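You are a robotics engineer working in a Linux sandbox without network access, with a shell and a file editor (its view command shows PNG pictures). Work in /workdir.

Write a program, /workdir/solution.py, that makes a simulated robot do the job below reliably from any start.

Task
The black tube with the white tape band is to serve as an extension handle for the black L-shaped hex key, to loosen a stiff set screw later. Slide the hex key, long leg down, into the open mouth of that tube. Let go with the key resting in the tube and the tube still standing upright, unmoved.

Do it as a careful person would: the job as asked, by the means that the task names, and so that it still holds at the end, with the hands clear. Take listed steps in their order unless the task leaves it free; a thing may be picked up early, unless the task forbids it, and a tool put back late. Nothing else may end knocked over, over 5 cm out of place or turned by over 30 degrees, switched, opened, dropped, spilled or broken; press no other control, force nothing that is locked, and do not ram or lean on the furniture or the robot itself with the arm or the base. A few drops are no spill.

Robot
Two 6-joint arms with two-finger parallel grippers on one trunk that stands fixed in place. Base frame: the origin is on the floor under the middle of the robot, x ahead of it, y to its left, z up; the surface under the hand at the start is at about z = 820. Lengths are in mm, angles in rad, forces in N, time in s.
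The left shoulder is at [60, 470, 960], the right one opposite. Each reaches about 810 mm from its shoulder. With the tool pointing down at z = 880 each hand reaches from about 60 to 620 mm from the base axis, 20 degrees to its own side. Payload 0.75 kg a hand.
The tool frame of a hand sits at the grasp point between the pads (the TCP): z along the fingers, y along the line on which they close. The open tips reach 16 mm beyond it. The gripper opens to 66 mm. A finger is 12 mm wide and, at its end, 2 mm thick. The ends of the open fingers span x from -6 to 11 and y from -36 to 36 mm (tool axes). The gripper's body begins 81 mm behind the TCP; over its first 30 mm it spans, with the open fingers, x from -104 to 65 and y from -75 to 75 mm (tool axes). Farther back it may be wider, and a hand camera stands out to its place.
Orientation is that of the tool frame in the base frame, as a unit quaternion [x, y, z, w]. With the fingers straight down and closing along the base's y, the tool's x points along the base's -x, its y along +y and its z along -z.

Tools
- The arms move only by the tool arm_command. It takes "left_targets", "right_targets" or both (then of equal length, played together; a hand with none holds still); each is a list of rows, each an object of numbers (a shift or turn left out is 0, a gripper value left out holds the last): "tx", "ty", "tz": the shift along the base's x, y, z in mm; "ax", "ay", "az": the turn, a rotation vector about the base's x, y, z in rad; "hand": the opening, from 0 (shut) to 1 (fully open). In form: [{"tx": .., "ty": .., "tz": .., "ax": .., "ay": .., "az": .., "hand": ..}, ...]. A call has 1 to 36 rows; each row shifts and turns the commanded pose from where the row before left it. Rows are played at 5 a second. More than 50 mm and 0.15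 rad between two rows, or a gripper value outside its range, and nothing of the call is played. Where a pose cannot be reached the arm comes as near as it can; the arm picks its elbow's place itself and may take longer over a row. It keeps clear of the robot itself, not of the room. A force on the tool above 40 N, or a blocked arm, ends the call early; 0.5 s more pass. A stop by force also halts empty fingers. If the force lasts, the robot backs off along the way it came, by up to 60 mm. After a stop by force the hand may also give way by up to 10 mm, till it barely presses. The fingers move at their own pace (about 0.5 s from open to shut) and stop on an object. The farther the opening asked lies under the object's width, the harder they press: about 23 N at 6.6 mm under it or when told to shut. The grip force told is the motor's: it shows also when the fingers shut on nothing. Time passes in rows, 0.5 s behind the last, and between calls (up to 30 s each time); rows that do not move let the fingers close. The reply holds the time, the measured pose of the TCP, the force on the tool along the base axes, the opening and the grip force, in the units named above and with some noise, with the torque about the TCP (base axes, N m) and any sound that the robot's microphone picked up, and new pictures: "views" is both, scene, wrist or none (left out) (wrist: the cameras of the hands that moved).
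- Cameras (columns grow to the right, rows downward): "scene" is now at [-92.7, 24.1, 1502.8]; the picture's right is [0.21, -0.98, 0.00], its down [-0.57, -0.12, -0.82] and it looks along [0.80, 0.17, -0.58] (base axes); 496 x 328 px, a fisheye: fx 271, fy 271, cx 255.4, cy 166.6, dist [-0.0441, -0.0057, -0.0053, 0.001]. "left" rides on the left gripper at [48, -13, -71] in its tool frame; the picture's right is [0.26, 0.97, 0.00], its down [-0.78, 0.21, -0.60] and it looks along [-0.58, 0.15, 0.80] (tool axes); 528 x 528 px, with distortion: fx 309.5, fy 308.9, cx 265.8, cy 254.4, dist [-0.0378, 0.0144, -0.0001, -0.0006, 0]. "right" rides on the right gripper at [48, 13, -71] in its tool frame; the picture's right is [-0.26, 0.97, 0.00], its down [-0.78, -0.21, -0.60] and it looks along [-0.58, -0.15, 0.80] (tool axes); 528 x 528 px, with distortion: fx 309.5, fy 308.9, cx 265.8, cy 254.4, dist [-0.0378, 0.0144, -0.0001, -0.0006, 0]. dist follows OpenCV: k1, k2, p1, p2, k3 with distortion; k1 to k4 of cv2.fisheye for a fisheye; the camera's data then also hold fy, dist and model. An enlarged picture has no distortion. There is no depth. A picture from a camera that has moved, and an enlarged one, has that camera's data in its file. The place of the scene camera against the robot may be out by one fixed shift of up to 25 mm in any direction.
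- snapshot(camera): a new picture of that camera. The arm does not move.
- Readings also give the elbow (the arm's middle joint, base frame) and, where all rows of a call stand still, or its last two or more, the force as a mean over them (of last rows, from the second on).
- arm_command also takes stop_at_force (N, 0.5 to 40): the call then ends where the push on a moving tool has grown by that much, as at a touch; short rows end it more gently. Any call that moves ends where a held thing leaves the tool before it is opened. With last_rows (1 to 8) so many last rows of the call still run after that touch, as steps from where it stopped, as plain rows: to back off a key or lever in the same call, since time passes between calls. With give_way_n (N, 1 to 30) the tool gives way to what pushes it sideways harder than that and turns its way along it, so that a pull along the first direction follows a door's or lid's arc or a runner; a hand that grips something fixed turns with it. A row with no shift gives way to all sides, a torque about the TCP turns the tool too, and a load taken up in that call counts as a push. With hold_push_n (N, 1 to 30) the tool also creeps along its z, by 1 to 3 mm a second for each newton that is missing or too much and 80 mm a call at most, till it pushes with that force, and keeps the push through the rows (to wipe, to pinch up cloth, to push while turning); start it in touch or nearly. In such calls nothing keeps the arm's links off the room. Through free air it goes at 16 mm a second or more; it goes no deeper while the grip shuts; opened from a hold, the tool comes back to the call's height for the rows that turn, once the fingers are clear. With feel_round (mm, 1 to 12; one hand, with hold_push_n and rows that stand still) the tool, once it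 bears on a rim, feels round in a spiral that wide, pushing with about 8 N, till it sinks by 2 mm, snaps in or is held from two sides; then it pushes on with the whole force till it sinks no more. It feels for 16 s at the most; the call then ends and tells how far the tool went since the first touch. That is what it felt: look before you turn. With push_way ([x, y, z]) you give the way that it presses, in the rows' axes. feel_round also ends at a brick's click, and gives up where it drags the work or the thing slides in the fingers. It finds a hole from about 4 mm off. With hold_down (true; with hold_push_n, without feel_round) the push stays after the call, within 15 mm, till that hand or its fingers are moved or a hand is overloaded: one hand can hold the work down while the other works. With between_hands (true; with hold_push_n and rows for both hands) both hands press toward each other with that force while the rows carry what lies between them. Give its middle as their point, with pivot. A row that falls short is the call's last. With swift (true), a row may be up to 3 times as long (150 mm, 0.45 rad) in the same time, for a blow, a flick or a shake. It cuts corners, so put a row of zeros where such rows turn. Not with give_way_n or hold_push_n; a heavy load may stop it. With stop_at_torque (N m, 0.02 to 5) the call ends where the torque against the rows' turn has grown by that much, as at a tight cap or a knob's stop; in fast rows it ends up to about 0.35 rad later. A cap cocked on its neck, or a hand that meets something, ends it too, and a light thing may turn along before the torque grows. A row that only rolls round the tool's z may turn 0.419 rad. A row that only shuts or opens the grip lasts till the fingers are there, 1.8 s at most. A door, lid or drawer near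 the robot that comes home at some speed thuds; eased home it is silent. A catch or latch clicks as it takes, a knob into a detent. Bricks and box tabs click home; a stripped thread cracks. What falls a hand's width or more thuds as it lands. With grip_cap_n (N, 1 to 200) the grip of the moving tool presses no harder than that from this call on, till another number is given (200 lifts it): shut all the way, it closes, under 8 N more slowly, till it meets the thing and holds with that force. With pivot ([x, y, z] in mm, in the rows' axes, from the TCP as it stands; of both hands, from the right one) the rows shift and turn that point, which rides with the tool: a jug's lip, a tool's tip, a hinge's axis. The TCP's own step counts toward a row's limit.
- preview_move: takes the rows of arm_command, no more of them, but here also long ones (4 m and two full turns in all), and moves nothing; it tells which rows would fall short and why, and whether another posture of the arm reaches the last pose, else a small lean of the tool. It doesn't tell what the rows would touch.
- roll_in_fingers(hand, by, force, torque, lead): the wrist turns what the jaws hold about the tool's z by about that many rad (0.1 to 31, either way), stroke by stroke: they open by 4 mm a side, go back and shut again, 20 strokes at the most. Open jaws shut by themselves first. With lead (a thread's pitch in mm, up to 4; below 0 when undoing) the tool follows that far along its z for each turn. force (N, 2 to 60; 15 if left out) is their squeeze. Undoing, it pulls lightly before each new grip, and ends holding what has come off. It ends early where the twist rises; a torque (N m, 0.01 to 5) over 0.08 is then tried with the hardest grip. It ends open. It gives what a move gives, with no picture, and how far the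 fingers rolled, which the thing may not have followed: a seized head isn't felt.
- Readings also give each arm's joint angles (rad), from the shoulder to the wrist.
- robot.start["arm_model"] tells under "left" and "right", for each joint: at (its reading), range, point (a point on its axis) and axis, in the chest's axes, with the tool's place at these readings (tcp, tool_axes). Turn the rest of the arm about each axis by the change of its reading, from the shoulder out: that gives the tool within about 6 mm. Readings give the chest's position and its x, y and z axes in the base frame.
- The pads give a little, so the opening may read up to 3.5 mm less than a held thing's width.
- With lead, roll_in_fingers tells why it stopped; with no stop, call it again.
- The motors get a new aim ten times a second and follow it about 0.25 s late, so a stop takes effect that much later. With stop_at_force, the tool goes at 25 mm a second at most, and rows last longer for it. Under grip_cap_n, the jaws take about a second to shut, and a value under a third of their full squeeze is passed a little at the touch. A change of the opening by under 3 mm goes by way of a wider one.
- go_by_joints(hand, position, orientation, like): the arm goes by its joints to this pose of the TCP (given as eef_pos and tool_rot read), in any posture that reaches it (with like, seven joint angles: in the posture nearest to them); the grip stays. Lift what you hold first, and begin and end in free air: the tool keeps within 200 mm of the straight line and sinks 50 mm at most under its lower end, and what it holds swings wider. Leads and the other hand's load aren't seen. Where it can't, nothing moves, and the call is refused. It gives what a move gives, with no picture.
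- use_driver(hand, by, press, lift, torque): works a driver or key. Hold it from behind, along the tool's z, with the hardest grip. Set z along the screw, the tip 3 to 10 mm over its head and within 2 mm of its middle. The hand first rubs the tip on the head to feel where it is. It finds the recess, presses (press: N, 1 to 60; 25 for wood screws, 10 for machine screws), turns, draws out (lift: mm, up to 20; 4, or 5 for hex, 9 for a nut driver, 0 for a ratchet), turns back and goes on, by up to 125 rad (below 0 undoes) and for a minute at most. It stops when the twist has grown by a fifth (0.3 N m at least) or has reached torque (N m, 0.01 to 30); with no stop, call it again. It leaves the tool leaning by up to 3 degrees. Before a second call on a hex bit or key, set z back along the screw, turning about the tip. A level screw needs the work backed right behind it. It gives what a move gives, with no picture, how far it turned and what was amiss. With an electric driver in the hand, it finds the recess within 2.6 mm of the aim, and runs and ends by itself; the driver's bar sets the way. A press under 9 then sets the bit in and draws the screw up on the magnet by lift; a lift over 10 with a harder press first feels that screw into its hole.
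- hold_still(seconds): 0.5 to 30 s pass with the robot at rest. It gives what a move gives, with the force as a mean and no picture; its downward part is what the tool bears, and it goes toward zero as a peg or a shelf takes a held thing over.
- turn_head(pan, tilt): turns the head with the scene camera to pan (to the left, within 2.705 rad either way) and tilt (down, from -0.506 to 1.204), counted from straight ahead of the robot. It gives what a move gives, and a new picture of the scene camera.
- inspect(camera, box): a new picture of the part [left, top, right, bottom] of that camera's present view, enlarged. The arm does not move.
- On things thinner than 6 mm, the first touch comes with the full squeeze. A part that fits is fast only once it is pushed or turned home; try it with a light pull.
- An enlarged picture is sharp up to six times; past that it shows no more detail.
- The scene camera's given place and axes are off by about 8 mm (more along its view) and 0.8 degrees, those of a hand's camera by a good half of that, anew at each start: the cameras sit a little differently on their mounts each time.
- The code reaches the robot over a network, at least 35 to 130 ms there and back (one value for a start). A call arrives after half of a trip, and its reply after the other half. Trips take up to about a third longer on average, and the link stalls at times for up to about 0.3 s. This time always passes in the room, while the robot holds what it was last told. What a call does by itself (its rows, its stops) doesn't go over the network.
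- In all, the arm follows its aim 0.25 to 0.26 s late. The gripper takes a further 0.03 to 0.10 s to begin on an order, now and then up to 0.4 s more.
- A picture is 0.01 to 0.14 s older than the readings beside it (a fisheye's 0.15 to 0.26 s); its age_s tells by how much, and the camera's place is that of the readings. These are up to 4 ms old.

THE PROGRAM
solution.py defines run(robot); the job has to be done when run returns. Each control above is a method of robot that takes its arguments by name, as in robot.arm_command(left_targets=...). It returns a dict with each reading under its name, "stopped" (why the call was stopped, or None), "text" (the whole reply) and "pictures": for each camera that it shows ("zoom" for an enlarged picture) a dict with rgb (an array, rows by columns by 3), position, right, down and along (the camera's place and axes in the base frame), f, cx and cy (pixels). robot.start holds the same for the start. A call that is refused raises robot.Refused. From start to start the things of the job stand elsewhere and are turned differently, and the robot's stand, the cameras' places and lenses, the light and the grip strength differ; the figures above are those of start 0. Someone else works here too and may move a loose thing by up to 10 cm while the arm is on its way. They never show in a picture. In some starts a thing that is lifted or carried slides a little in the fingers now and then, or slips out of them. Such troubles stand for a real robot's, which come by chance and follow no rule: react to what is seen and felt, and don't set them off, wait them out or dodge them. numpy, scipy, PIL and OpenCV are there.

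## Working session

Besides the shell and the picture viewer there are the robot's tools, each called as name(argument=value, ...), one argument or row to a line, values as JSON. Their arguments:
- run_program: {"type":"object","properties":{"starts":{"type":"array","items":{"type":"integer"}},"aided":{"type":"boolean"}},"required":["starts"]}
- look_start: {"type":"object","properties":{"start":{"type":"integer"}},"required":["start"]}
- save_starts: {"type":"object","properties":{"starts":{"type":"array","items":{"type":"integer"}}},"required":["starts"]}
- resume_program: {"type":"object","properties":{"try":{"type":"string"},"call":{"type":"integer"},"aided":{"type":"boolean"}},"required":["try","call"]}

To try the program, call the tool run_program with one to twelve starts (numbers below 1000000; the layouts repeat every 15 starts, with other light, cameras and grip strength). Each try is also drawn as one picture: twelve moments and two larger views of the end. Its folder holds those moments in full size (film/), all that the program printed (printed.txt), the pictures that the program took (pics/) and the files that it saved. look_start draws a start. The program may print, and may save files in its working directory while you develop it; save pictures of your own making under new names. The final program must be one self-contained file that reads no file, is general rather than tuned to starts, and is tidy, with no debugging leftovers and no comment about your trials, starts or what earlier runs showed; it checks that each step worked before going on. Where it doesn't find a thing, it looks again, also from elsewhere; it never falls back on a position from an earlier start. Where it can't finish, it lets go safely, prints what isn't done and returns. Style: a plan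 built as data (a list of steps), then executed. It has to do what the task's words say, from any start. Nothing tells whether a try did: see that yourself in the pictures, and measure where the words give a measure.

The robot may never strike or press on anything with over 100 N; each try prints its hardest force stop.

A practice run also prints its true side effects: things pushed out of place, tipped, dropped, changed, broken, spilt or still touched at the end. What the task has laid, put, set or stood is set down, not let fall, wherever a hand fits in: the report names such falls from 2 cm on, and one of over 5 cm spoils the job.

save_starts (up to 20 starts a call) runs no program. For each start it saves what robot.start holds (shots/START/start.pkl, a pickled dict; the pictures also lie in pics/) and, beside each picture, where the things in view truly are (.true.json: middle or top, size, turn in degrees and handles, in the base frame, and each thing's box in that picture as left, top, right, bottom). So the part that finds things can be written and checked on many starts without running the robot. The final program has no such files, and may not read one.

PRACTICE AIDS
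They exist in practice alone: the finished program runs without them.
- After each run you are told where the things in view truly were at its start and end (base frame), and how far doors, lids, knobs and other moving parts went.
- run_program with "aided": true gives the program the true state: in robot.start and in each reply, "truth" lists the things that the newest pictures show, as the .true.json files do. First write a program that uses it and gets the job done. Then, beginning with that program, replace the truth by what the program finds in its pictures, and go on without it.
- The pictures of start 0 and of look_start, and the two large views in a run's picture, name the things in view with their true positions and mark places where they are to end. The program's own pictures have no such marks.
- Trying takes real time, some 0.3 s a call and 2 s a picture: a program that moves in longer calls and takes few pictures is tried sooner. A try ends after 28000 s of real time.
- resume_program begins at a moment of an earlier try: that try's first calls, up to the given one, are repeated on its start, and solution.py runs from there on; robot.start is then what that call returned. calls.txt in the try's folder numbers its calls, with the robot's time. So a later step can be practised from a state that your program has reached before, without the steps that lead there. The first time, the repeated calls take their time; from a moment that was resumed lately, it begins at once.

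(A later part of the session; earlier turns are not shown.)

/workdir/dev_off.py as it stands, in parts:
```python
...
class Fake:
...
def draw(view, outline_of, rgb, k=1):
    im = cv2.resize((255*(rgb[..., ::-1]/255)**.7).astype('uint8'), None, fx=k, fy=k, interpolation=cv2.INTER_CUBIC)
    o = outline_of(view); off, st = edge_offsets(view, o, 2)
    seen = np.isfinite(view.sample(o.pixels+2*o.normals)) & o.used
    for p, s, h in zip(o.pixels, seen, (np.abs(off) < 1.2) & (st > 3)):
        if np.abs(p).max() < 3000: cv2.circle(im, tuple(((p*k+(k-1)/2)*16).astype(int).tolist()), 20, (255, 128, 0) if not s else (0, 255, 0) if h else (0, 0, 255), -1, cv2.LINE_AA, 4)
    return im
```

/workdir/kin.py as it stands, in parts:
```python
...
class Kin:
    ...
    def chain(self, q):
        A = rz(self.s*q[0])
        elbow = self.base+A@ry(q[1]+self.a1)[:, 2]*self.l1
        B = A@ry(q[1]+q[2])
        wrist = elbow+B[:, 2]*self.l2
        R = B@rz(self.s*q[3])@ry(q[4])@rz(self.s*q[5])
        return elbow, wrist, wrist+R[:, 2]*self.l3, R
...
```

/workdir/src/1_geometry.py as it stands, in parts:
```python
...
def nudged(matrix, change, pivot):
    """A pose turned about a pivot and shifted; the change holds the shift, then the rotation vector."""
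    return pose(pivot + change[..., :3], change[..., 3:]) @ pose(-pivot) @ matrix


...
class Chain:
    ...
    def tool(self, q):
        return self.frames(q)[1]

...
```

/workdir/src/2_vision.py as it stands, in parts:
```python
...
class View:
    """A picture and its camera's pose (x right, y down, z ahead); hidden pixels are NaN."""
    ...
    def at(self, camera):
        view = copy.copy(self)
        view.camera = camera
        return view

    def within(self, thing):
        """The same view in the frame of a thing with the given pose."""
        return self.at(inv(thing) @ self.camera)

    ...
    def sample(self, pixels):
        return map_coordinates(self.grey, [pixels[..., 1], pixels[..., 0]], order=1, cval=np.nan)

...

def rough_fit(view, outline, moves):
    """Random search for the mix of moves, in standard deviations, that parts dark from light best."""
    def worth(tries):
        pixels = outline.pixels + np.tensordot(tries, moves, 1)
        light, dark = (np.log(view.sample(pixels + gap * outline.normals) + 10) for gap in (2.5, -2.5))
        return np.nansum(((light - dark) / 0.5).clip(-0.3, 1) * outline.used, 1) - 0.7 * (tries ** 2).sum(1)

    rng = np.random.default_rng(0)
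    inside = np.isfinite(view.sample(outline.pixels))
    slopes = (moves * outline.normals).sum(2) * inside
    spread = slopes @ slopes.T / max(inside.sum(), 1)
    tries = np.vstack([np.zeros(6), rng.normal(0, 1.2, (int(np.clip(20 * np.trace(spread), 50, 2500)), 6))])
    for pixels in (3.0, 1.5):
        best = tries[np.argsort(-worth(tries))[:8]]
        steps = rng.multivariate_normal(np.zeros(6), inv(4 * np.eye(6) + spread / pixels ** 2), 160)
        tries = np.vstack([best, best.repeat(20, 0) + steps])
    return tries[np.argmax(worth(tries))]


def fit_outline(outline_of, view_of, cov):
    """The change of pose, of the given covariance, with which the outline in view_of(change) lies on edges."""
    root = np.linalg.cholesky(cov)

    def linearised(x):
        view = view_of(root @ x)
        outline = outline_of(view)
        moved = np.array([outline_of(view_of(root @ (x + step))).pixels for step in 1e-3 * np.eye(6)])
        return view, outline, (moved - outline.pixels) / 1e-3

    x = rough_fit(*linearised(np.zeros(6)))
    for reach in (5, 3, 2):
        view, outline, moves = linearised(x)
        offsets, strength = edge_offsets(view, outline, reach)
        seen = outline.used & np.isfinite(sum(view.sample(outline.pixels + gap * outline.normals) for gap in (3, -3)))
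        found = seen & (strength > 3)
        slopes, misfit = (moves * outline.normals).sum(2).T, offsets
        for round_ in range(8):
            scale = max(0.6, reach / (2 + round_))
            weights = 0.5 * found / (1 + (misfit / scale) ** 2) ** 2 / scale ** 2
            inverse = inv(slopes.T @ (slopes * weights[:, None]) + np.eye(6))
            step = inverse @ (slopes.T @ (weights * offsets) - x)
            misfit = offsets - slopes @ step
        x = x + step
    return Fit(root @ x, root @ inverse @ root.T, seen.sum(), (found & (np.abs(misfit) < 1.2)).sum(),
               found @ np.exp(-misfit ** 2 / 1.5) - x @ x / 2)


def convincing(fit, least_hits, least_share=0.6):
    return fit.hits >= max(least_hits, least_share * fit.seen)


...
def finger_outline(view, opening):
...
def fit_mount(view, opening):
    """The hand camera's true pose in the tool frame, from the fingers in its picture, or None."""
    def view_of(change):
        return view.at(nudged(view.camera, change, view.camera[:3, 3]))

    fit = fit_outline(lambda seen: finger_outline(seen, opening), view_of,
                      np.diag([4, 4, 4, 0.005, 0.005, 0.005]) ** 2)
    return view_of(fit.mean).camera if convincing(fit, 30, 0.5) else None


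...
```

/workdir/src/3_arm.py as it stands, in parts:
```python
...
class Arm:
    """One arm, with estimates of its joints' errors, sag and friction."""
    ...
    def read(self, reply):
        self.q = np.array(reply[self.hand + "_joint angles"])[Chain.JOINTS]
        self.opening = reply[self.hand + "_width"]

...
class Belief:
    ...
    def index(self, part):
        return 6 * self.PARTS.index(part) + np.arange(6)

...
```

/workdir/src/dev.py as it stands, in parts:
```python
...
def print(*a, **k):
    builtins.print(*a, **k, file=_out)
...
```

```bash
        """The view in the base frame, with whatever may cover the thing hidden."""
        bodies = [body for arm in self.arms.values() for body in arm.bodies()] if view.eye == "head" else []
        if thing != "tube" and "tube" in self.values:
            bodies.append(place(self.values["tube"], TUBE_BODY))
        if thing == "tube" and "hold" in self.values:
            bodies += [place(self.where("hold"), leg) for leg in KEY_LEGS]
        return view.at(self.where(view.eye) @ view.camera).without(*bodies)

    def seeing(self, view, thing):
        """The belief after fitting the thing's outline in a view, and that fit."""
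        errors = 1e-5 * np.eye(37, 36, -1)
        relative = inv(self.where(view.eye, errors)) @ self.where(thing, errors)
        changes = inv(relative[0]) @ relative[1:]
        slopes = np.c_[changes[:, :3, 3], changes[:, [2, 0, 1], [1, 2, 0]]].T / 1e-5
        view = self.uncluttered(view, thing).within(self.where(thing))
        range_error = np.r_[0.01 * view.camera[:3, 3], 0, 0, 0]
        prior = slopes @ self.cov @ slopes.T + np.diag(self.PICTURE_SPREAD) ** 2 + np.outer(range_error, range_error)
        fit = fit_outline(self.OUTLINES[thing], lambda x: view.within(pose(x[:3], x[3:])), prior)
        gain = self.cov @ slopes.T @ inv(prior)
        belief = self.changed(values={part: self.value(part, gain @ fit.mean) for part in self.values},
                              cov=self.cov - gain @ (prior - fit.cov) @ gain.T)
        dbg('see', view, thing, fit)
        return belief, fit
'''
s = s.replace("# ---------------------------------------------------------------- arm", "# ---------------------------------------------------------------- arms and belief")
open('src/3_arm.py', 'w').write(s)
E
cat > src/4_plan.py <<'E'


# ---------------------------------------------------------------- planning

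Grasp = namedtuple("Grasp", "arm hold final")
Station = namedtuple("Station", "height back aside", defaults=(0.0, 0.0))

WORK_AREA = np.array([[310, -280], [520, 370]])
FURNITURE = np.array([
    [[590, 230, 0], [700, 405, 2000]],     # post behind the bench
    [[690, -900, 0], [1500, 900, 2000]],   # machine
    [[470, -900, 0], [700, -370, 1200]],   # fixtures on the right
    [[250, 560, 0], [700, 900, 960]],      # fixtures on the left
    [[-500, -600, 0], [110, 600, 960]],    # the robot's trunk
    [[-500, -150, 0], [40, 150, 2000]],    # its head
])
HAND_BODY = np.vstack(HAND_PARTS)
OPENING_TO_GRASP, OPENING_TO_RELEASE, CARRY_HEIGHT = 18.0, 28.0, 35.0
SIGHTINGS = [Station(35, 70, 47), Station(60, 90, 30), Station(20, 60, 60)]
ABOVE_MOUTH, ON_RIM = Station(LONG_LEG + 14), Station(2.5)
DESCENT = [Station(66), Station(24), ON_RIM]


def parking(arm):
    return pose([260, -450 * arm.chain.side, 1070], np.pi * Y)


def raised(matrix, height):
    return pose(height * Z) @ matrix


def backed(tool, distance):
    return tool @ pose(-np.multiply.outer(distance, Z))


def hold_for(key, spot, along, lean=0.0):
    """The lying key's pose in the tool frame when taken at a spot, the tool's x along the given way."""
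    along = unit(key[:3, :3] @ along * [1, 1, 0])
    tips = np.r_[place(key, spot[None])[0, :2], key[2, 3] - KEY_RADIUS + 5 * abs(np.sin(lean))]
    return inv(frame(tips, [along, np.cross(along, Z), -Z]) @ spin(Y, lean) @ pose(-FINGERTIP)) @ key


def end_hold(key):
    """The hold by the short leg's end, which leaves the rest of that leg free to lie on the rim."""
    return hold_for(key, (SHORT_LEG - 4) * Y, -Y)


def hanging(tube, heading, height=0.0):
    """The key's pose with the long leg down the tube's axis and the short leg this high over the rim."""
    short = ring(1, 0, heading)
    return frame(tube[:3, 3] + (TUBE_HEIGHT + KEY_RADIUS + height) * Z, [-Z, short, np.cross(short, Z)])


def tool_at(station, tube, heading, hold):
    """The tool's pose that hangs the held key at a station near the tube's mouth."""
    away = pose([0, -station.aside, -station.back * np.sign(hold[2, 2])])
    return hanging(tube, heading, station.height) @ away @ inv(hold)


class Planner:
    """Chooses grasps and ways that keep the hand off the tube and the furniture."""

    def __init__(self, arms, tube, head_position):
        self.arms, self.tube, self.head_position = arms, tube, head_position

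    def tube_gap(self, points):
        if self.tube is None:
            return points[..., 2] - BENCH - TUBE_HEIGHT
        local = points - self.tube[:3, 3]
        out, up = norm(local[..., :2], axis=-1), local[..., 2]
        return np.minimum(*(np.hypot((out - radius).clip(0), (up - height).clip(0))
                            for radius, height in [(NECK_RADIUS, TUBE_HEIGHT), (TUBE_RADIUS + 1, NECK_START)]))

    def clearance(self, arm, postures, opening, hold=None, fingers_touch=False):
        """For each posture, the least gap between the arm, with what it holds, and the surroundings."""
        forearm, tool = arm.chain.frames(np.nan_to_num(postures))
        tips = [finger_body(opening, side, 90) for side in (1, -1)]
        tips += [] if hold is None else [place(hold, np.vstack([KEY_SPINE[::3], LONG_LEG * X]))]
        body = np.concatenate([place(tool, HAND_BODY), place(forearm, FOREARM)], -2)
        points = np.concatenate([body, place(tool, np.vstack(tips))], -2)
        idle = parking(self.arms[arm is self.arms[0]])[:3, 3] + [[-300, -80, -20], [110, 80, 400]]
        gaps = [self.tube_gap(points), (body if fingers_touch else points)[..., 2] - BENCH]
        gaps += [norm(points - points.clip(*box), axis=-1) for box in [*FURNITURE, idle]]
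        return np.min([gap.min(-1) for gap in gaps], 0)

    def route(self, arm, goal, hold=None, margin=30.0):
        """Postures from where the arm is to a tool pose, by the shortest clear way found."""
        start, end = arm.posture, arm.chain.solve(goal)
        if arm.chain.slack(end) < 0:
            raise Setback("a pose is out of reach")
        ends = np.array([arm.tool[:3, 3], goal[:3, 3]])
        gaps = self.clearance(arm, [start, end], arm.opening, hold)
        rng = np.random.default_rng(0)
        for spread in np.linspace(0, 170, 120):
            via = ends[0] + np.sort(rng.uniform(-0.2, 1.2, (2, 1)), 0).clip(0, 1) * (ends[1] - ends[0])
            via += spread * (rng.normal(0, 0.5, (2, 3)) + 0.7 * Z)
            if hold is not None:
                bounds = np.vstack([WORK_AREA, ends[:, :2]])
                via[:, :2] = via[:, :2].clip(bounds.min(0), bounds.max(0))
            path = arm.chain.sweep(start, end, via)
            travelled = norm(arm.chain.tool(path)[:, None, :3, 3] - ends, axis=-1)
            needed = np.minimum(margin, (gaps - 3 + 0.2 * travelled).min(1))
            if (arm.chain.slack(path) > min(arm.chain.slack(start), 0) - 0.02
                    and np.abs(np.diff(path, axis=0)).max() < 0.35
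                    and (self.clearance(arm, path, arm.opening, hold) > needed).all()):
                return path
        raise Setback("no clear way was found")

    def sight_gap(self, tool):
        """How far the hand's body keeps from the head's lines of sight to the mouth and the key above it."""
        lines = unit(self.tube[:3, 3] + np.outer(TUBE_HEIGHT + np.arange(0, 110, 20), Z) - self.head_position)
        return norm(np.cross(place(tool, HAND_BODY)[:, None] - self.head_position, lines), axis=-1).min()

    def entry(self, arm, hold, sighting=SIGHTINGS[0], spare=0.07):
        """The short leg's heading with which this arm best lowers the key into the tube, or None."""
        stations = [sighting, sighting._replace(height=ABOVE_MOUTH.height), ABOVE_MOUTH, ON_RIM]
        from_head = unit((self.tube[:3, 3] - self.head_position)[:2])
        costs = {}
        for heading in np.arange(0, 2 * np.pi, 0.12):
            tools = [tool_at(station, self.tube, heading, hold) for station in stations]
            postures = arm.chain.solve(np.array(tools + [backed(tools[-1], 60)]))
            slack, swing = arm.chain.slack(postures), np.ptp(postures, axis=0)
            if slack < spare or swing.max() > 1.5:
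                continue
            gaps = self.clearance(arm, postures, OPENING_TO_RELEASE)
            if gaps[3] > 3 and np.delete(gaps, 3).min() > 25:
                side_view = abs(ring(1, 0, heading)[:2] @ from_head)
                outside = norm(tools[0][:2, 3] - tools[0][:2, 3].clip(*WORK_AREA))
                costs[heading] = (outside / 150 + 0.4 * swing.sum() + 0.05 * norm(postures[0] - arm.posture)
                                  - 3 * min(slack, 0.3) - min(np.delete(gaps, 3).min(), 50) / 100
                                  - 1.5 * min(side_view, 0.8) - min(self.sight_gap(tools[2]), 30) / 30)
        return min(costs, key=costs.get, default=None)

    def finishers(self, hold):
        return [arm for arm in self.arms if self.entry(arm, hold, spare=0.1) is not None]

    def grasp_margin(self, arm, tools):
        """For each tool pose on the bench, by how many mm it and the way down are clear and within reach."""
        postures = arm.chain.solve(backed(tools.reshape(-1, 1, 4, 4), np.array([0, 30, 60])))
        margins = np.where(np.ptp(postures, axis=1).max(1) < 1, 250 * arm.chain.slack(postures, (1, 2)), -1)
        near = margins > 0
        if near.any():
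            gaps = self.clearance(arm, postures[near], OPENING_TO_GRASP, fingers_touch=True)
            margins[near] = np.minimum(margins[near], gaps.min(1))
        return margins.reshape(tools.shape[:-2])

    def grasp(self, key, busy):
        """The end hold if an arm can take it, else a hold by which to shift the key first."""
        hold = end_hold(key)
        finishers = self.finishers(hold)
        if not finishers:
            raise Setback("no arm reaches the tube's mouth")
        margins = {arm: self.grasp_margin(arm, key @ inv(hold)) + 6 * (arm is busy) for arm in finishers}
        if max(margins.values()) > 24:
            return Grasp(max(margins, key=margins.get), hold, True)
        spots = [(s * X, X) for s in (16, 32, 48, 64, 80)] + [(s * Y, Y) for s in (20, 28)]
        options = []
        for arm, (spot, along), side, lean in product(self.arms, spots, (1, -1), (0, 0.25, -0.25, 0.5, -0.5)):
            hold = hold_for(key, spot, side * along, lean)
            margin = self.grasp_margin(arm, key @ inv(hold))
            if margin > 8:
                worth = min(margin, 45) - 25 * abs(lean) - 0.1 * norm(spot - 35 * X) + 6 * (arm is busy)
                options.append((worth, Grasp(arm, hold, False)))
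        for _, grasp in sorted(options, key=lambda option: -option[0])[:12]:
            if self.resting_places(grasp.arm, key @ inv(grasp.hold), grasp.hold, finishers):
                return grasp
        raise Setback("the key cannot be taken where it lies")

    def resting_places(self, arm, tool, hold, finishers):
        """Poses in which the arm can lay the held key, nearest first; any finishers given can take it there."""
        spots = grid(*(np.arange(low + 40, high - 39, 40) for low, high in WORK_AREA.T), [BENCH + KEY_RADIUS])
        flat = spin(X, np.pi * (hold[2, 2] > 0)) @ pose([-40, -10, 0])
        keys = (pose(spots)[:, None] @ spin(Z, np.arange(16) * np.pi / 8) @ flat).reshape(-1, 4, 4)
        keys = keys[(self.tube_gap(place(keys, KEY_SPINE)).min(1) > 70) & (self.grasp_margin(arm, keys @ inv(hold)) > 25)]
        if finishers and len(keys):
            keys = keys[np.max([self.grasp_margin(other, keys @ inv(end_hold(flat))) for other in finishers], 0) > 42]
        if not len(keys):
            return []
        travel = np.abs(arm.chain.solve(keys @ inv(hold)) - arm.chain.solve(tool)) @ [5, 4, 3, 1, 2, 1]
        return list(keys[np.argsort(travel)])
E
cat > src/5_steps.py <<'E'


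# ---------------------------------------------------------------- the job

class Job:
    """The steps of the job, and what is known between them."""

    ANYWHERE = [40, 40, 1.5, 0.003, 0.003, 0.15]
    CREEP = [0.15, 0.05, 0.1, 0.004, 0.004, 0.002]
    SLIDE = [2.0, 0.3, 0.8, 0.09, 0.09, 0.015]
    GUESSES = {"tube": tube_guesses, "key": key_guesses}

    def __init__(self, robot):
        self.robot = robot
        self.arms = [Arm(robot, "left"), Arm(robot, "right")]
        self.head = View("head", robot.turn_head(pan=0.1, tilt=0.85)["pictures"]["scene"])
        self.belief = Belief(self.arms, self.head.camera[:3, 3])
        self.grasp = self.arm = self.heading = self.tube_before = None

    @property
    def tube(self):
        return self.belief.values.get("tube")

    @property
    def key(self):
        return self.belief.values.get("key")

    @property
    def hold(self):
        return self.belief.values.get("hold")

    @property
    def planner(self):
        return Planner(self.arms, self.tube, self.head.camera[:3, 3])

    def believe(self, belief):
        self.belief = belief
        for arm in self.arms:
            arm.offset = belief.values[arm.hand]

    # Looking

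    def hand_view(self, arm):
        drift = 0.0015 + 0.008 * min(norm(arm.q - arm.last_seen), 1.2)
        self.belief, arm.last_seen = self.belief.loosened(arm.hand, drift), arm.q
        return arm.view(self.robot.snapshot(camera=arm.hand)["pictures"][arm.hand])

    def head_view(self, points, border=0):
        """An enlarged picture from the head that takes in these points."""
        pixels = self.head.within(inv(self.belief.where("head"))).project(points)
        size = np.array(self.head.grey.shape[::-1])
        box = np.r_[(pixels.min(0) - border).clip(0, size - 20), (pixels.max(0) + border).clip(20, size)]
        return View("head", self.robot.inspect(camera="scene", box=box.astype(int).tolist())["pictures"]["zoom"])

    def square_view(self, centre, half):
        """A view from the head of a square on the bench and of what stands on it."""
        return self.head_view(np.r_[centre[:2], BENCH] + grid([-half, half], [-half, half], [0, 0.6 * TUBE_HEIGHT]))

    def adopt(self, trials, least_hits):
        """Believes the best of several fits if it is convincing."""
        good = [(belief, fit) for belief, fit in trials if convincing(fit, least_hits)]
        if good:
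            self.believe(max(good, key=lambda trial: trial[1].score)[0])
        return bool(good)

    def track(self, view, thing, drift=0.3):
        """Measures a thing on the bench anew; False if it is not seen where it was."""
        belief = self.belief.loosened(thing, [drift, drift, 0, 0, 0, drift / 100])
        return self.adopt([belief.seeing(view, thing)], 16)

    def spot(self, view, thing, centre, half):
        """Searches a square on the bench for a thing."""
        guesses = self.GUESSES[thing](self.belief.uncluttered(view, thing), centre, half)
        return self.adopt([self.belief.placing(thing, guess, self.ANYWHERE).seeing(view, thing)
                           for guess in guesses], 30)

    def spot_key_in_tube(self, view):
        """Searches around the rim for the key's short leg."""
        spread = [4, 4, 1.5, 0.08, 0.08, 0.2]
        return self.adopt([self.belief.placing("key", hanging(self.tube, self.heading + turn), spread)
                           .seeing(view, "key") for turn in AROUND], 12)

    def watch_tube(self, view):
        """Checks the tube's place in a view from the head; True if it had to be found elsewhere."""
        if self.track(view, "tube") or self.track(view, "tube", 5.0):
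            return False
        if self.belief.seeing(view, "tube")[1].seen < 30:
            return False
        centre = self.tube[:3, 3]
        if not self.spot(self.square_view(centre, 150), "tube", centre, 150):
            raise Setback("the tube is not where it stood")
        return True

    def watch_hold(self, views):
        """Measures how the key sits in the fingers; returns how far its tip has moved there."""
        def trial(belief, penalty):
            fits = []
            for view in views:
                updated, fit = belief.seeing(view, "hold")
                belief = updated if convincing(fit, 8, 0.4) else belief
                fits.append(fit)
            seen, hits, score = np.sum([(fit.seen, fit.hits, fit.score) for fit in fits], 0)
            return score - penalty, hits / max(seen, 1), belief

        before = self.hold
        trials = [trial(self.belief.loosened("hold", self.CREEP), 0), trial(self.belief.loosened("hold", self.SLIDE), 5)]
        if max(share for _, share, _ in trials) < 0.75:
            for roll, swing in grid([-0.5, -0.25, 0, 0.25, 0.5], [-0.3, 0, 0.3]):
                turned = nudged(before, np.array([0, 0, 0, roll, swing, 0]), PINCH)
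                trials.append(trial(self.belief.placing("hold", turned, self.SLIDE), 12))
        _, share, belief = max(trials, key=lambda result: result[0])
        dbg('trials', trials)
        if share < 0.45:
            raise Setback("the key is not seen in the fingers")
        self.believe(belief)
        return norm(place(self.hold - before, LONG_LEG * X[None]))

    def watch(self):
        """Measures tube and held key with two cameras; tells if either jumped and if the hand saw the tube."""
        if not self.arm.holds_key:
            raise Setback("the key is not in the fingers")
        hand = self.hand_view(self.arm)
        key = place(self.belief.where("hold"), np.vstack(KEY_LEGS))
        head = self.head_view(np.vstack([place(self.tube, TUBE_BODY), key]), 10)
        tube_moved = self.watch_tube(head)
        tube_seen = self.track(hand, "tube", 0.0)
        slid = self.watch_hold([head, hand])
        dbg('watch', self, tube_seen, slid)
        return tube_moved or slid > 20, tube_seen

    def viewpoints(self):
        """Yields, for one viewpoint after another, a camera's views of squares on the bench."""
        for half, centres in [(230, grid([430], [190, -130])), (150, grid([330, 530], [350, 130, -90, -310]))]:
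            yield [(self.square_view(centre, half), centre, half) for centre in centres]
        for arm, (x, y) in product(self.arms, [(340, 70), (450, 200), (330, 330)]):
            tool = pose([x, -arm.chain.side * y, 1050], np.pi * Y)
            self.park(but=arm)
            arm.follow(self.planner.route(arm, tool))
            yield [(self.hand_view(arm), tool[:2, 3] + [70, 0], 220)]

    def search(self):
        """Finds tube and key afresh; True if the key is in the tube."""
        self.believe(self.belief.forgetting("tube", "key"))
        for squares in self.viewpoints():
            for view, centre, half in squares:
                if self.tube is None:
                    self.spot(view, "tube", centre, half)
            if self.tube is not None and self.heading is not None:
                view = squares[0][0]
                if self.spot_key_in_tube(self.head_view(place(self.tube, TUBE_BODY), 15) if view.eye == "head" else view):
                    return True
            for view, centre, half in squares:
                if self.key is None:
                    self.spot(view, "key", centre, half)
            if self.tube is not None and self.key is not None:
                return False
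        raise Setback("the tube was not found" if self.tube is None else "the key was not found")

    # Moving

    def park(self, but=None):
        for arm in self.arms:
            if arm is not but and norm(difference(arm.tool, parking(arm))[0]) > 40:
                arm.follow(self.planner.route(arm, parking(arm)))

    def lifted(self):
        """The tool's pose, straight above the present one, in which the held key is higher than the mouth."""
        tip = place(self.belief.where("hold"), LONG_LEG * X[None])[0]
        return raised(self.arm.tool, max(self.tube[2, 3] + TUBE_HEIGHT + 14 - tip[2], 0))

    def draw_out(self):
        if self.planner.tube_gap(place(self.belief.where("hold"), KEY_SPINE)).min() < 10:
            self.arm.glide(self.lifted())

    def back_off(self):
        """Draws the empty hand back and opens it."""
        self.believe(self.belief.forgetting("hold"))
        tools = backed(self.arm.tool, np.array([60, 40, 20]))
        reached = tools[self.arm.chain.slack(self.arm.chain.solve(tools), 1) > -0.05]
        if len(reached):
            self.arm.glide(reached[0])
        if self.arm.opening < 10:
            self.arm.grip(OPENING_TO_GRASP)

    def lay_down(self):
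        """Lays the held key on the bench, if possible where it can be taken by its end."""
        arm, planner = self.arm, self.planner
        self.draw_out()
        finishers = planner.finishers(end_hold(spin(X, np.pi * (self.hold[2, 2] > 0))))
        places = (planner.resting_places(arm, arm.tool, self.hold, finishers)
                  + planner.resting_places(arm, arm.tool, self.hold, []))
        for key in places[:6]:
            with suppress(Setback):
                path = planner.route(arm, raised(key, CARRY_HEIGHT) @ inv(self.hold), self.hold)
                break
        else:
            raise Setback("no place was found to lay the key down")
        arm.follow(path)
        with suppress(Setback):
            self.watch()
        tool = key @ inv(self.hold)
        arm.glide(raised(tool, 8))
        arm.touch_down(tool)
        arm.ease()
        arm.grip(OPENING_TO_GRASP)
        self.believe(self.belief.placing("key", key, self.ANYWHERE))
        self.back_off()

    def steer(self, station, within, via=()):
        """Brings the key to a station over the mouth, till the cameras confirm it there."""
        for _ in range(5):
            self.arm.glide(*via, tool_at(station, self.tube, self.heading, self.hold))
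            via = ()
            if self.watch()[0]:
                raise Setback("the tube or the key has moved")
            ends = np.outer([0, LONG_LEG], X)
            errors = place(self.belief.where("hold") - hanging(self.tube, self.heading, station.height), ends)
            dbg('steer', self, station, errors)
            if norm(errors[:, :2], axis=1).max() < within and abs(errors[0, 2]) < 5:
                return
        raise Setback("the key does not line up with the tube")

    # Steps

    def make_room(self):
        for arm in self.arms:
            arm.glide(raised(arm.tool, 1080 - arm.tool[2, 3]), parking(arm), step=40.0, learn=False)
            arm.anchor()

    def free_hands(self):
        if self.hold is not None and self.arm.holds_key:
            self.lay_down()
        elif self.hold is not None:
            self.back_off()
        self.park()

    def find_things(self):
        in_tube = self.search()
        dbg('found', self)
        return "check the result" if in_tube else None

    def hover(self):
        for _ in range(5):
            self.grasp = self.planner.grasp(self.key, self.arm)
            arm, expected = self.grasp.arm, self.key
            self.park(but=arm)
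            self.arm = arm
            tools = backed(self.key @ inv(self.grasp.hold), np.array([60, 85, 110, 140, 170]))
            arm.follow(self.planner.route(arm, tools[arm.chain.slack(arm.chain.solve(tools), 1) > 0.02][-1]))
            hand = self.hand_view(arm)
            self.watch_tube(self.head_view(place(self.tube, TUBE_BODY), 10))
            self.track(hand, "tube", 0.0)
            self.believe(self.belief.placing("key", self.key, self.ANYWHERE))
            from_head = self.spot(self.square_view(self.key[:3, 3], 170), "key", self.key[:3, 3], 170)
            from_hand = from_head and self.track(hand, "key") or self.spot(hand, "key", self.key[:3, 3], 150)
            dbg('hover', self, from_head, from_hand)
            if not (from_head or from_hand):
                raise Setback("the key is not where it was seen")
            shift, turn = difference(expected, self.key)
            margin = self.planner.grasp_margin(arm, self.key @ inv(self.grasp.hold))
            if from_hand and norm(shift) < 45 and norm(turn) < 0.3 and margin > (14 if self.grasp.final else 5):
                return
        raise Setback("the hand did not get over the key")

    def close_in(self):
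        arm, hold = self.arm, self.grasp.hold
        arm.follow(self.planner.route(arm, backed(self.key @ inv(hold), 60), margin=15))
        arm.grip(OPENING_TO_GRASP)
        if self.watch_tube(self.head_view(place(self.tube, TUBE_BODY), 10)):
            raise Setback("the tube has been moved")
        for height, within in [(30, 4.0), (8, 1.5), (None, None)]:
            view = self.hand_view(arm)
            if not (self.track(view, "key") or self.track(view, "key", 4.0)):
                raise Setback("the key has been moved")
            if height:
                arm.settle(backed(self.key @ inv(hold), height), within)
        dbg('take', self)

    def take_key(self):
        arm, hold = self.arm, self.grasp.hold
        self.believe(self.belief.placing("hold", hold, [2, 0.3, 0.8, 0.03, 0.03, 0.015]).changed(holder=arm.hand))
        height = arm.touch_down(self.key @ inv(hold))
        dbg('touch', self, height)
        if height > 3.5:
            raise Setback("a finger stands on the key")
        arm.ease(press=1.5)
        arm.grip(0)
        if not arm.holds_key:
            arm.grip(OPENING_TO_GRASP)
            raise Setback("the fingers missed the key")
        arm.glide(backed(arm.tool, 10), raised(backed(arm.tool, 10), CARRY_HEIGHT - 10), step=8.0)
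        self.believe(self.belief.forgetting("key"))
        self.watch()

    def shift_key(self):
        if self.grasp.final:
            return None
        self.lay_down()
        return "hover over the key"

    def hang_key(self):
        arm = self.arm
        if not arm.holds_key:
            raise Setback("the key is not in the fingers")
        self.draw_out()
        for sighting in SIGHTINGS * 2:
            heading = self.planner.entry(arm, self.hold, sighting)
            if heading is not None:
                self.heading = heading
                arm.follow(self.planner.route(arm, tool_at(sighting, self.tube, heading, self.hold), self.hold))
                jumped, tube_seen = self.watch()
                if tube_seen and not jumped:
                    self.tube_before = self.tube
                    return
        raise Setback("the key did not get beside the tube")

    def aim(self):
        if not self.arm.holds_key:
            raise Setback("the key is not in the fingers")
        self.steer(ABOVE_MOUTH, 3.5, via=[self.lifted()])

    def slide_in(self):
        for station in DESCENT:
            self.steer(station, 5.5)

    def let_go(self):
        self.arm.grip(OPENING_TO_RELEASE)
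        if self.arm.opening < OPENING_TO_GRASP:
            raise Setback("the fingers did not open")
        self.back_off()

    def check(self):
        if not self.search():
            raise Setback("the key lies on the bench")
        self.park()
        dbg('end', self)


Step = namedtuple("Step", "name action retry_from")

PLAN = [
    Step("make room for the view", Job.make_room, "free the hands"),
    Step("free the hands", Job.free_hands, "free the hands"),
    Step("find the tube and the key", Job.find_things, "free the hands"),
    Step("hover over the key", Job.hover, "free the hands"),
    Step("close in on the key", Job.close_in, "hover over the key"),
    Step("take the key", Job.take_key, "free the hands"),
    Step("shift the key if it lies awkwardly", Job.shift_key, "free the hands"),
    Step("hang the key beside the tube", Job.hang_key, "free the hands"),
    Step("aim at the mouth", Job.aim, "hang the key beside the tube"),
    Step("slide the key in", Job.slide_in, "aim at the mouth"),
    Step("let go", Job.let_go, "free the hands"),
    Step("move the hands clear", Job.free_hands, "move the hands clear"),
    Step("check the result", Job.check, "free the hands"),
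]
MOST_SETBACKS, MOST_STEPS = 16, 120


def run(robot):
    job, names = Job(robot), [step.name for step in PLAN]
    index = setbacks = 0
    for _ in range(MOST_STEPS):
        step = PLAN[index]
        dbg('step', step.name)
        try:
            next_name = step.action(job)
        except (Setback, robot.Refused) as trouble:
            print(f"Setback at '{step.name}': {trouble}.")
            next_name, setbacks = step.retry_from, setbacks + 1
        index = names.index(next_name) if next_name else index + 1
        if index == len(PLAN):
            print("Done: the key hangs in the upright tube.")
            return
        if setbacks > MOST_SETBACKS:
            break
    with suppress(Setback, robot.Refused):
        job.free_hands()
    print(f"Not done: the key is not known to rest in the tube; gave up at '{step.name}'.")
E
sed -i 's/^from collections import namedtuple/from collections import namedtuple\nfrom contextlib import suppress/' src/1_geometry.py
cat > src/dev.py <<'E'


import pickle, traceback, builtins, io, time, os
np.set_printoptions(precision=1, suppress=True, linewidth=200)
_out = io.StringIO()
def print(*a, **k):
    builtins.print(*a, **k, file=_out)
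class Spy:
    def __init__(self, robot):
        self._r, self.log, self.start, self.Refused = robot, [('start', {}, robot.start)], robot.start, robot.Refused
        self.truth, self.t, self.sees = {}, 0, []
        self.note(robot.start)
    def note(self, r):
        for t in r.get('truth', []): self.truth[t['name']] = t
        self.t = r.get('time_s', self.t)
    def __getattr__(self, name):
        def call(**kw):
            r = getattr(self._r, name)(**kw)
            self.log.append((name, kw, r)); self.note(r)
            odd = [l for l in r['text'].split('\n') if not l.startswith(('left', 'right', 'chest', 'head', 'time', 'taken', 'stops so', '1.', '2.', '3.', '4.', '5.', '6.', '7.', '8.', 'sound: none'))]
            if odd: print('  #%d' % (len(self.log)-1), name, ' | '.join(odd)[:200])
            return r
        return call
def dbg(what, *a):
    n = len(SPY.log)-1
    tk, tt = SPY.truth.get('hex key'), SPY.truth.get('white-taped tube')
    mid = lambda T: place(T, np.array([[44.6, 15.1, 0]]))[0]
    job = a[0]
    if what == 'step': print('%d t%.0f STEP %s' % (n, SPY.t, a[0]))
    if what == 'see': SPY.sees.append((n, a[0].within(pose(a[2].mean[:3], a[2].mean[3:])), a[1], a[2]))
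    if what == 'trials':
        k = int(np.argmax([t[0] for t in job])); SPY.trial = 'hyp %d/%d %.2f (%.0f %.0f)' % (k, len(job), job[k][1], job[0][0], job[1][0])
    if what in ('found', 'end'):
        print(n, what, 'key', mid(job.key), 'tube', job.tube[:2, 3], 'true', tk and tk['centre'], tt and tt['centre'], job.tube_before is not None and difference(job.tube_before, job.tube)[0])
    if what == 'hover':
        print(n, 'hover', job.arm.hand, 'direct' if job.grasp.final else 'shift', 'head' if a[1] else 'NOHEAD', 'hand' if a[2] else 'NOHAND', mid(job.key)[:2].round(), 'tube', job.tube[:2, 3].round(), 'true', tk and tk['centre'][:2], tt and tt['centre'][:2])
    if what == 'take':
        print(n, 'take err', difference(job.key @ inv(job.grasp.hold), job.arm.tool)[0], 'off', np.degrees(job.arm.offset))
    if what == 'touch':
        print(n, 'touch', place(inv(job.key @ inv(job.grasp.hold)) @ job.arm.tool, FINGERTIP[None])[0]-FINGERTIP)
    if what == 'watch':
        key, h = job.belief.where('hold'), job.hold
        est = mid(key)-job.tube[:3, 3]
        tr = np.array(tk['centre'])-np.r_[tt['centre'][:2], BENCH] if tk and tt else est
        print(n, 't%.0f watch' % SPY.t, 'T' if a[1] else '-', SPY.trial, 'w%.1f' % job.arm.opening, 'grip', place(h, 29*Y[None])[0], 'roll %.1f piv %.1f' % (np.degrees(np.arcsin(h[2, 0])), np.degrees(np.arctan2(h[2, 1], -h[0, 1]))), 'e-t', est-tr, 'tilt %.0f' % np.degrees(np.arccos(abs(key[2, 2]))), tk and tk['tilt'])
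    if what == 'steer':
        print('     steer', a[1].height, a[2][0], a[2][1][:2])
def draw_sees():
    os.makedirs('sees', exist_ok=True)
    groups = {}
    for n, view, thing, fit in SPY.sees: groups.setdefault((n, view.eye), {}).setdefault(thing, []).append((view, fit))
    for (n, eye), things in groups.items():
        im = None; y = 16
        for thing, fits in things.items():
            view, fit = max(fits, key=lambda p: p[1].score)
            if im is None:
                cam = 'zoom' if eye == 'head' else eye
                cands = [r['pictures'][cam]['rgb'] for _, _, r in SPY.log[:n+1] if cam in r.get('pictures', {})][-10:]
                rgb = min(cands, key=lambda c: np.nanmean(np.abs(c.mean(2)[::8, ::8]-view.grey[::8, ::8])) if c.shape[:2] == view.grey.shape else 1e9)
                im = (255*(rgb[..., ::-1]/255)**.7).astype('uint8')
            im = im.copy(); m = np.isnan(view.grey).astype('uint8'); im[(m-cv2.erode(m, np.ones((3, 3)))) > 0] = (255, 0, 255)
            o = Belief.OUTLINES[thing](view); off, st = edge_offsets(view, o, 2)
            seen = np.isfinite(view.sample(o.pixels+3*o.normals)+view.sample(o.pixels-3*o.normals)) & o.used
            for p, s, h in zip(o.pixels, seen, (np.abs(off) < 1.2) & (st > 3)):
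                if np.abs(p).max() < 3000: cv2.circle(im, tuple((p*16).astype(int).tolist()), 18, (255, 128, 0) if not s else (0, 255, 0) if h else (0, 0, 255), -1, cv2.LINE_AA, 4)
            cv2.putText(im, '%s %d/%d' % (thing, fit.hits, fit.seen), (300, y), 0, .55, (0, 255, 255), 2); y += 18
        cv2.imwrite('sees/%03d_%s.jpg' % (n, eye), im)
_run = run
def run(robot):
    global SPY
    SPY = Spy(robot)
    try:
        _run(SPY)
    except Exception:
        _out.write(traceback.format_exc()); builtins.print(traceback.format_exc()[-400:])
    open('out.txt', 'w').write(_out.getvalue())
    pickle.dump(SPY.log, open('log.pkl', 'wb'))
    draw_sees()
E
cat > o1.py <<'E'
exec(open('dev_off.py').read())
dbg = lambda *a: None
rb = Fake(0); arms = [Arm(rb, 'left'), Arm(rb, 'right')]
H = np.array([-93, 24, 1503.])
for i, (x, y, yaw, tx, ty) in enumerate(LAY):
    t0 = time.time()
    P = Planner(arms, pose([tx, ty, BENCH]), H); key = key_pose(x, y, yaw)
    try:
        g = P.grasp(key, None)
    except Setback as e:
        print(i, e); continue
    t1 = time.time()
    arm = g.arm; tool = key @ inv(g.hold)
    print(i, arm.hand, g.final, 'margin %.0f' % P.grasp_margin(arm, tool), 'lean %.2f' % np.arccos(-tool[2, 2]), 'dt %.1f' % (t1-t0), end=' ')
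    arm.q = arm.chain.solve(pose(35*Z) @ tool); arm.opening = 4.4
    if g.final:
        e = P.entry(arm, g.hold)
        look = tool_at(SIGHTINGS[0], P.tube, e, g.hold); ab = tool_at(ABOVE_MOUTH, P.tube, e, g.hold)
        print('side %.2f gap %.0f' % (abs(ring(1,0,e)[:2] @ unit((P.tube[:3,3]-H)[:2])), P.sight_gap(ab)), 'z', ab[:2, 2], end=' ')
        try:
            r = P.route(arm, look, g.hold); print(len(r), 'top %.0f' % arm.chain.tool(r)[:, 2, 3].max(), r[-1], 'dt %.1f' % (time.time()-t1), end='')
        except Setback as e: print(e, end='')
        print(' snapped', P.entry(arm, nudged(g.hold, np.array([0,0,0,.52,0,0]), PINCH)) is not None, end='')
    else:
        pl = P.resting_places(arm, arm.tool, g.hold, P.finishers(end_hold(key)))
        r = P.route(arm, raised(pl[0], 35) @ inv(g.hold), g.hold)
        print(len(pl), np.r_[difference(key, pl[0])][[0,1,5]], len(r), 'top %.0f' % arm.chain.tool(r)[:, 2, 3].max(), 'dt %.1f' % (time.time()-t1), end='')
    print()
E
python o1.py
cat > o5.py <<'E'
exec(open('dev_off.py').read())
dbg = lambda *a: None
new = {}
t0 = time.time()
for n in range(20):
    rb = Fake(n)
    new[n] = [Arm(rb, h).mount for h in ('left', 'right')]
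print(time.time()-t0)
for f in sorted(glob.glob('/workdir/old/v1/[1-3]_*.py')): exec(open(f).read())
for n in range(20):
    rb = Fake(n); row = []
    for h, m in zip(('left', 'right'), new[n]):
        a = Arm(rb, h); a.calibrate(rb.start['pictures'][h])
        row.append(None if m is None or a.mount is None else round(float(norm(place(inv(a.mount) - inv(m), FINGERTIP[None]))), 2))
    print(n, row, end='; ')
E
python o5.py
```

```text
0 left True margin 76 lean 0.00 dt 0.3 side 0.99 gap 67 z [-0.04 -1.  ] 27 top 1010 [ 0.64  0.56  1.63  1.94  1.1  -0.71] dt 0.1 snapped True
1 left True margin 76 lean 0.00 dt 0.2 side 0.98 gap 73 z [-0.5  -0.87] 29 top 1010 [ 0.73  0.61  1.53  1.68  1.4  -0.58] dt 0.1 snapped True
2 left True margin 69 lean nan dt 0.3 side 0.97 gap 73 z [-0.28 -0.96] 17 top 1009 [ 0.48  0.49  1.75  1.69  1.42 -0.68] dt 0.2 snapped True
3 left True margin 76 lean 0.00 dt 0.3 side 0.95 gap 59 z [ 0. -1.] 27 top 1010 [ 0.78  0.59  1.56  2.07  0.95 -0.75] dt 0.1 snapped True
4 left True margin 76 lean 0.00 dt 0.2 side 0.83 gap 42 z [ 0.46 -0.89] 30 top 1028 [ 0.68  0.5   1.74  2.53  0.77 -1.1 ] dt 0.3 snapped True
5 left False margin 35 lean 0.00 dt 0.9 74 [-89.91  36.24  -0.33] 8 top 905 dt 0.8
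6 left True margin 76 lean 0.00 dt 0.2 side 0.83 gap 42 z [ 0.24 -0.97] 25 top 1010 [ 0.86  0.68  1.41  2.34  0.68 -0.89] dt 0.1 snapped False
7 left False margin 46 lean nan dt 0.7 120 [-39.2   67.54   1.23] 11 top 872 dt 0.6
8 left True margin 54 lean 0.00 dt 0.2 side 0.92 gap 65 z [-0.5  -0.87] 15 top 1010 [ 0.55  0.57  1.61  1.58  1.55 -0.61] dt 0.1 snapped True
9 left False margin 44 lean 0.00 dt 0.9 168 [-123.76   75.67    2.12] 18 top 953 dt 0.8
10 left True margin 63 lean 0.00 dt 0.2 side 0.84 gap 43 z [ 0.24 -0.97] 37 top 1010 [ 0.88  0.58  1.59  2.43  0.73 -1.  ] dt 0.1 snapped True
11 left True margin 76 lean 0.00 dt 0.2 side 0.85 gap 44 z [ 0.46 -0.89] 24 top 1010 [ 0.68  0.39  1.93  2.58  0.84 -1.17] dt 0.1 snapped True
12 left True margin 37 lean 0.00 dt 0.2 side 0.80 gap 38 z [ 0.24 -0.97] 27 top 1010 [ 0.95  0.62  1.51  2.5   0.66 -1.03] dt 0.1 snapped False
13 left False margin 39 lean 0.50 dt 0.7 89 [ -9.16 101.25  -0.09] 6 top 870 dt 0.5
14 left True margin 45 lean 0.00 dt 0.2 side 0.88 gap 60 z [-0.39 -0.92] 23 top 1010 [ 0.39  0.36  1.98  1.56  1.58 -0.77] dt 0.1 snapped True
4.135242938995361
0 [0.0, 0.0]; 1 [0.0, 0.0]; 2 [0.0, 0.0]; 3 [0.0, 0.0]; 4 [0.0, 0.0]; 5 [0.0, 0.0]; 6 [0.0, 0.0]; 7 [0.0, 0.0]; 8 [0.0, 0.0]; 9 [0.0, 0.0]; 10 [0.0, 0.0]; 11 [0.0, 0.0]; 12 [0.0, None]; 13 [0.0, 0.0]; 14 [0.0, 0.0]; 15 [0.0, 0.0]; 16 [0.0, 0.0]; 17 [0.0, 4.12]; 18 [0.0, 0.0]; 19 [0.0, 0.0]; /workdir/o1.py:14: RuntimeWarning: invalid value encountered in arccos
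  print(i, arm.hand, g.final, 'margin %.0f' % P.grasp_margin(arm, tool), 'lean %.2f' % np.arccos(-tool[2, 2]), 'dt %.1f' % (t1-t0), end=' ')
```

```bash
cd /workdir; cat > o6.py <<'E'
exec(open('dev_off.py').read())
dbg = lambda *a: None
ims = []
for n in range(20):
  for h in ('left', 'right'):
    rb = Fake(n); a = Arm(rb, h); pic = rb.start['pictures'][h]
    view = View(h, pic).within(a.chain.tool(a.q))
    vo = lambda c: view.at(nudged(view.camera, c, view.camera[:3, 3]))
    fit = fit_outline(lambda s: finger_outline(s, a.opening), vo, np.diag([4, 4, 4, .005, .005, .005])**2)
    print(n, h[0], fit.mean[:3].round(1), fit.hits, fit.seen, end=' | ')
    if n in (12, 17) and h == 'right': ims.append(draw(vo(fit.mean), lambda s: finger_outline(s, a.opening), pic['rgb']))
  print()
cv2.imwrite('tmp/m.png', np.hstack(ims))
E
python o6.py
```

```text
0 l [-1.7 -0.2  4.1] 84 84 | 0 r [-3.3 -2.6 -0.5] 83 84 | 
1 l [ 5.4  2.2 -6. ] 84 84 | 1 r [ 3.5  3.  -2.8] 84 84 | 
2 l [ 1.4  1.6 -1.4] 84 84 | 2 r [-3.   1.6 -0.7] 76 84 | 
3 l [-0.8  7.5  0.6] 84 84 | 3 r [-8.9 -3.9  4.6] 84 84 | 
4 l [-0.4  3.9 -3.5] 84 84 | 4 r [-0.5 -1.4  4.1] 84 84 | 
5 l [-2.  -0.8  0.4] 84 84 | 5 r [-0.  -3.8 -4.2] 84 84 | 
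6 l [-0.8 -0.6 -2.4] 84 84 | 6 r [-7.2  0.1  2.2] 84 84 | 
7 l [-2.1 -0.6  2.4] 84 84 | 7 r [-7.5 -1.2  5. ] 83 84 | 
8 l [-1.1  5.2  1.5] 84 84 | 8 r [3.8 2.  1.1] 70 84 | 
9 l [-0.   2.4  1.5] 84 84 | 9 r [-1.5 -2.3 -0.9] 84 84 | 
10 l [-3.2 -3.4 -1.9] 84 84 | 10 r [-4.8 -1.7  3.7] 84 84 | 
11 l [-4.5 -3.3 -1.7] 84 84 | 11 r [ 4.3 -1.2 -2. ] 84 84 | 
12 l [-0.9 -0.9 -4.4] 84 84 | 12 r [-0.4 -3.2 -0.8] 34 84 | 
13 l [-2.7  1.4  1.3] 69 84 | 13 r [ 0.8 -1.2 -4.8] 84 84 | 
14 l [-1.8  2.2 -4.1] 84 84 | 14 r [ 1.3  1.6 -3.7] 84 84 | 
15 l [ 7.1 -4.6 -8.3] 84 84 | 15 r [-1.2  4.2 -7. ] 72 84 | 
16 l [1.6 2.2 3.6] 84 84 | 16 r [ 4.8  2.5 -7.4] 84 84 | 
17 l [ 5.2  0.7 -2.8] 84 84 | 17 r [-0.9  0.3  2.1] 52 84 | 
18 l [0.7 3.1 3.2] 84 84 | 18 r [10.4  1.4  0.1] 81 84 | 
19 l [ 0.9  2.2 -0.1] 84 84 | 19 r [-1.4 -0.3 -2.9] 84 84 | 
```

View /workdir/tmp/m.png

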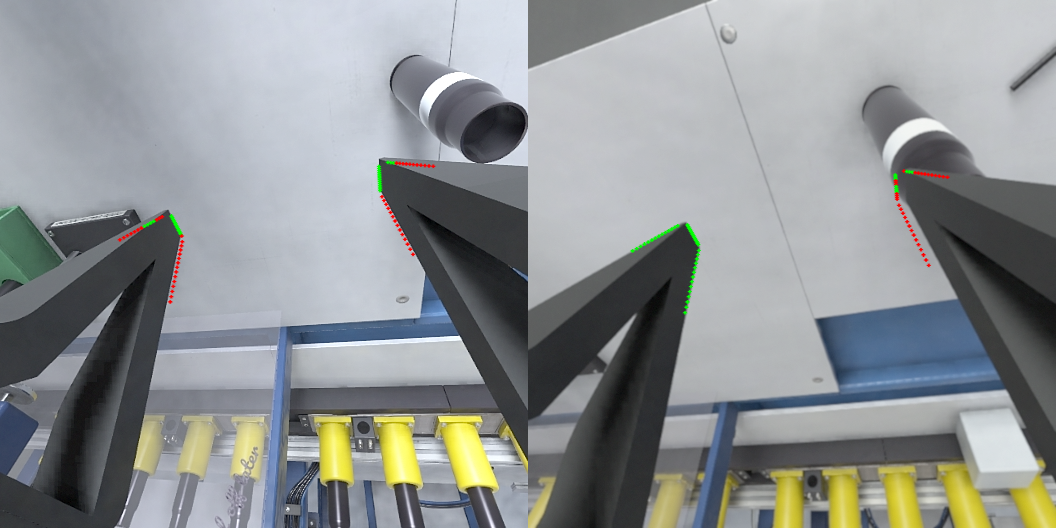

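```bash
cd /workdir; python - <<'E'
s = open('src/2_vision.py').read()
a, b = s.index('def rough_fit'), s.index('def fit_outline')
s = s[:a] + '''def rough_fit(view, outline, moves):
    """Random search for the mix of moves, in standard deviations, that parts dark from light best."""
    def ranked(tries, gap):
        pixels = outline.pixels + np.tensordot(tries, moves, 1)
        light, dark = (np.log(view.sample(pixels + side * outline.normals) + 10) for side in (gap, -gap))
        worth = np.nansum(((light - dark) / 0.5).clip(-0.3, 1) * outline.used, 1) - 0.7 * (tries ** 2).sum(1)
        return tries[np.argsort(-worth)]

    rng = np.random.default_rng(0)
    inside = np.isfinite(view.sample(outline.pixels))
    slopes = (moves * outline.normals).sum(2) * inside
    spread = slopes @ slopes.T / max(inside.sum(), 1)
    tries = rng.normal(0, 1.2, (int(np.clip(20 * np.trace(spread), 30, 2000)), 6))
    for gap in (5.0, 3.5, 2.5)[2 * (np.trace(spread) < 20):]:
        best = np.vstack([np.zeros(6), ranked(tries, gap)[:11]])
        steps = rng.multivariate_normal(np.zeros(6), inv(4 * np.eye(6) + spread / (gap - 1) ** 2), 180)
        tries = np.vstack([best, best.repeat(15, 0) + steps])
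    return ranked(tries, 2.0)[0]


''' + s[b:]
s = s.replace("if convincing(fit, 30, 0.5) else None", "if convincing(fit, 50, 0.75) else None")
open('src/2_vision.py', 'w').write(s)
E
python o6.py | awk '{printf "%s %s %s | ", $1, $(NF-2), $(NF-1)}'; python o6.py | grep -v "84 84.*84 84"; ./build.sh; cat build.sh
```

```text
0 83 84 | 1 84 84 | 2 76 84 | 3 84 84 | 4 84 84 | 5 84 84 | 6 84 84 | 7 83 84 | 8 70 84 | 9 84 84 | 10 84 84 | 11 84 84 | 12 76 84 | 13 84 84 | 14 84 84 | 15 72 84 | 16 84 84 | 17 52 84 | 18 81 84 | 19 84 84 | 0 l [-1.7 -0.2  4.1] 84 84 | 0 r [-3.3 -2.6 -0.5] 83 84 | 
2 l [ 1.4  1.6 -1.4] 84 84 | 2 r [-3.   1.6 -0.7] 76 84 | 
7 l [-2.1 -0.6  2.4] 84 84 | 7 r [-7.5 -1.2  5. ] 83 84 | 
8 l [-1.1  5.2  1.5] 84 84 | 8 r [3.8 2.  1.1] 70 84 | 
12 l [-0.9 -0.9 -4.4] 84 84 | 12 r [-1.9 -3.2 -0.9] 76 84 | 
13 l [-2.7  1.4  1.3] 69 84 | 13 r [ 0.8 -1.2 -4.8] 84 84 | 
15 l [ 7.1 -4.6 -8.3] 84 84 | 15 r [-1.2  4.2 -7. ] 72 84 | 
17 l [ 5.2  0.7 -2.8] 84 84 | 17 r [-0.9  0.3  2.1] 52 84 | 
18 l [0.7 3.1 3.2] 84 84 | 18 r [10.4  1.4  0.1] 81 84 | 
#!/bin/sh
cd /workdir && cat src/[1-5]_*.py src/dev.py > solution.py
```

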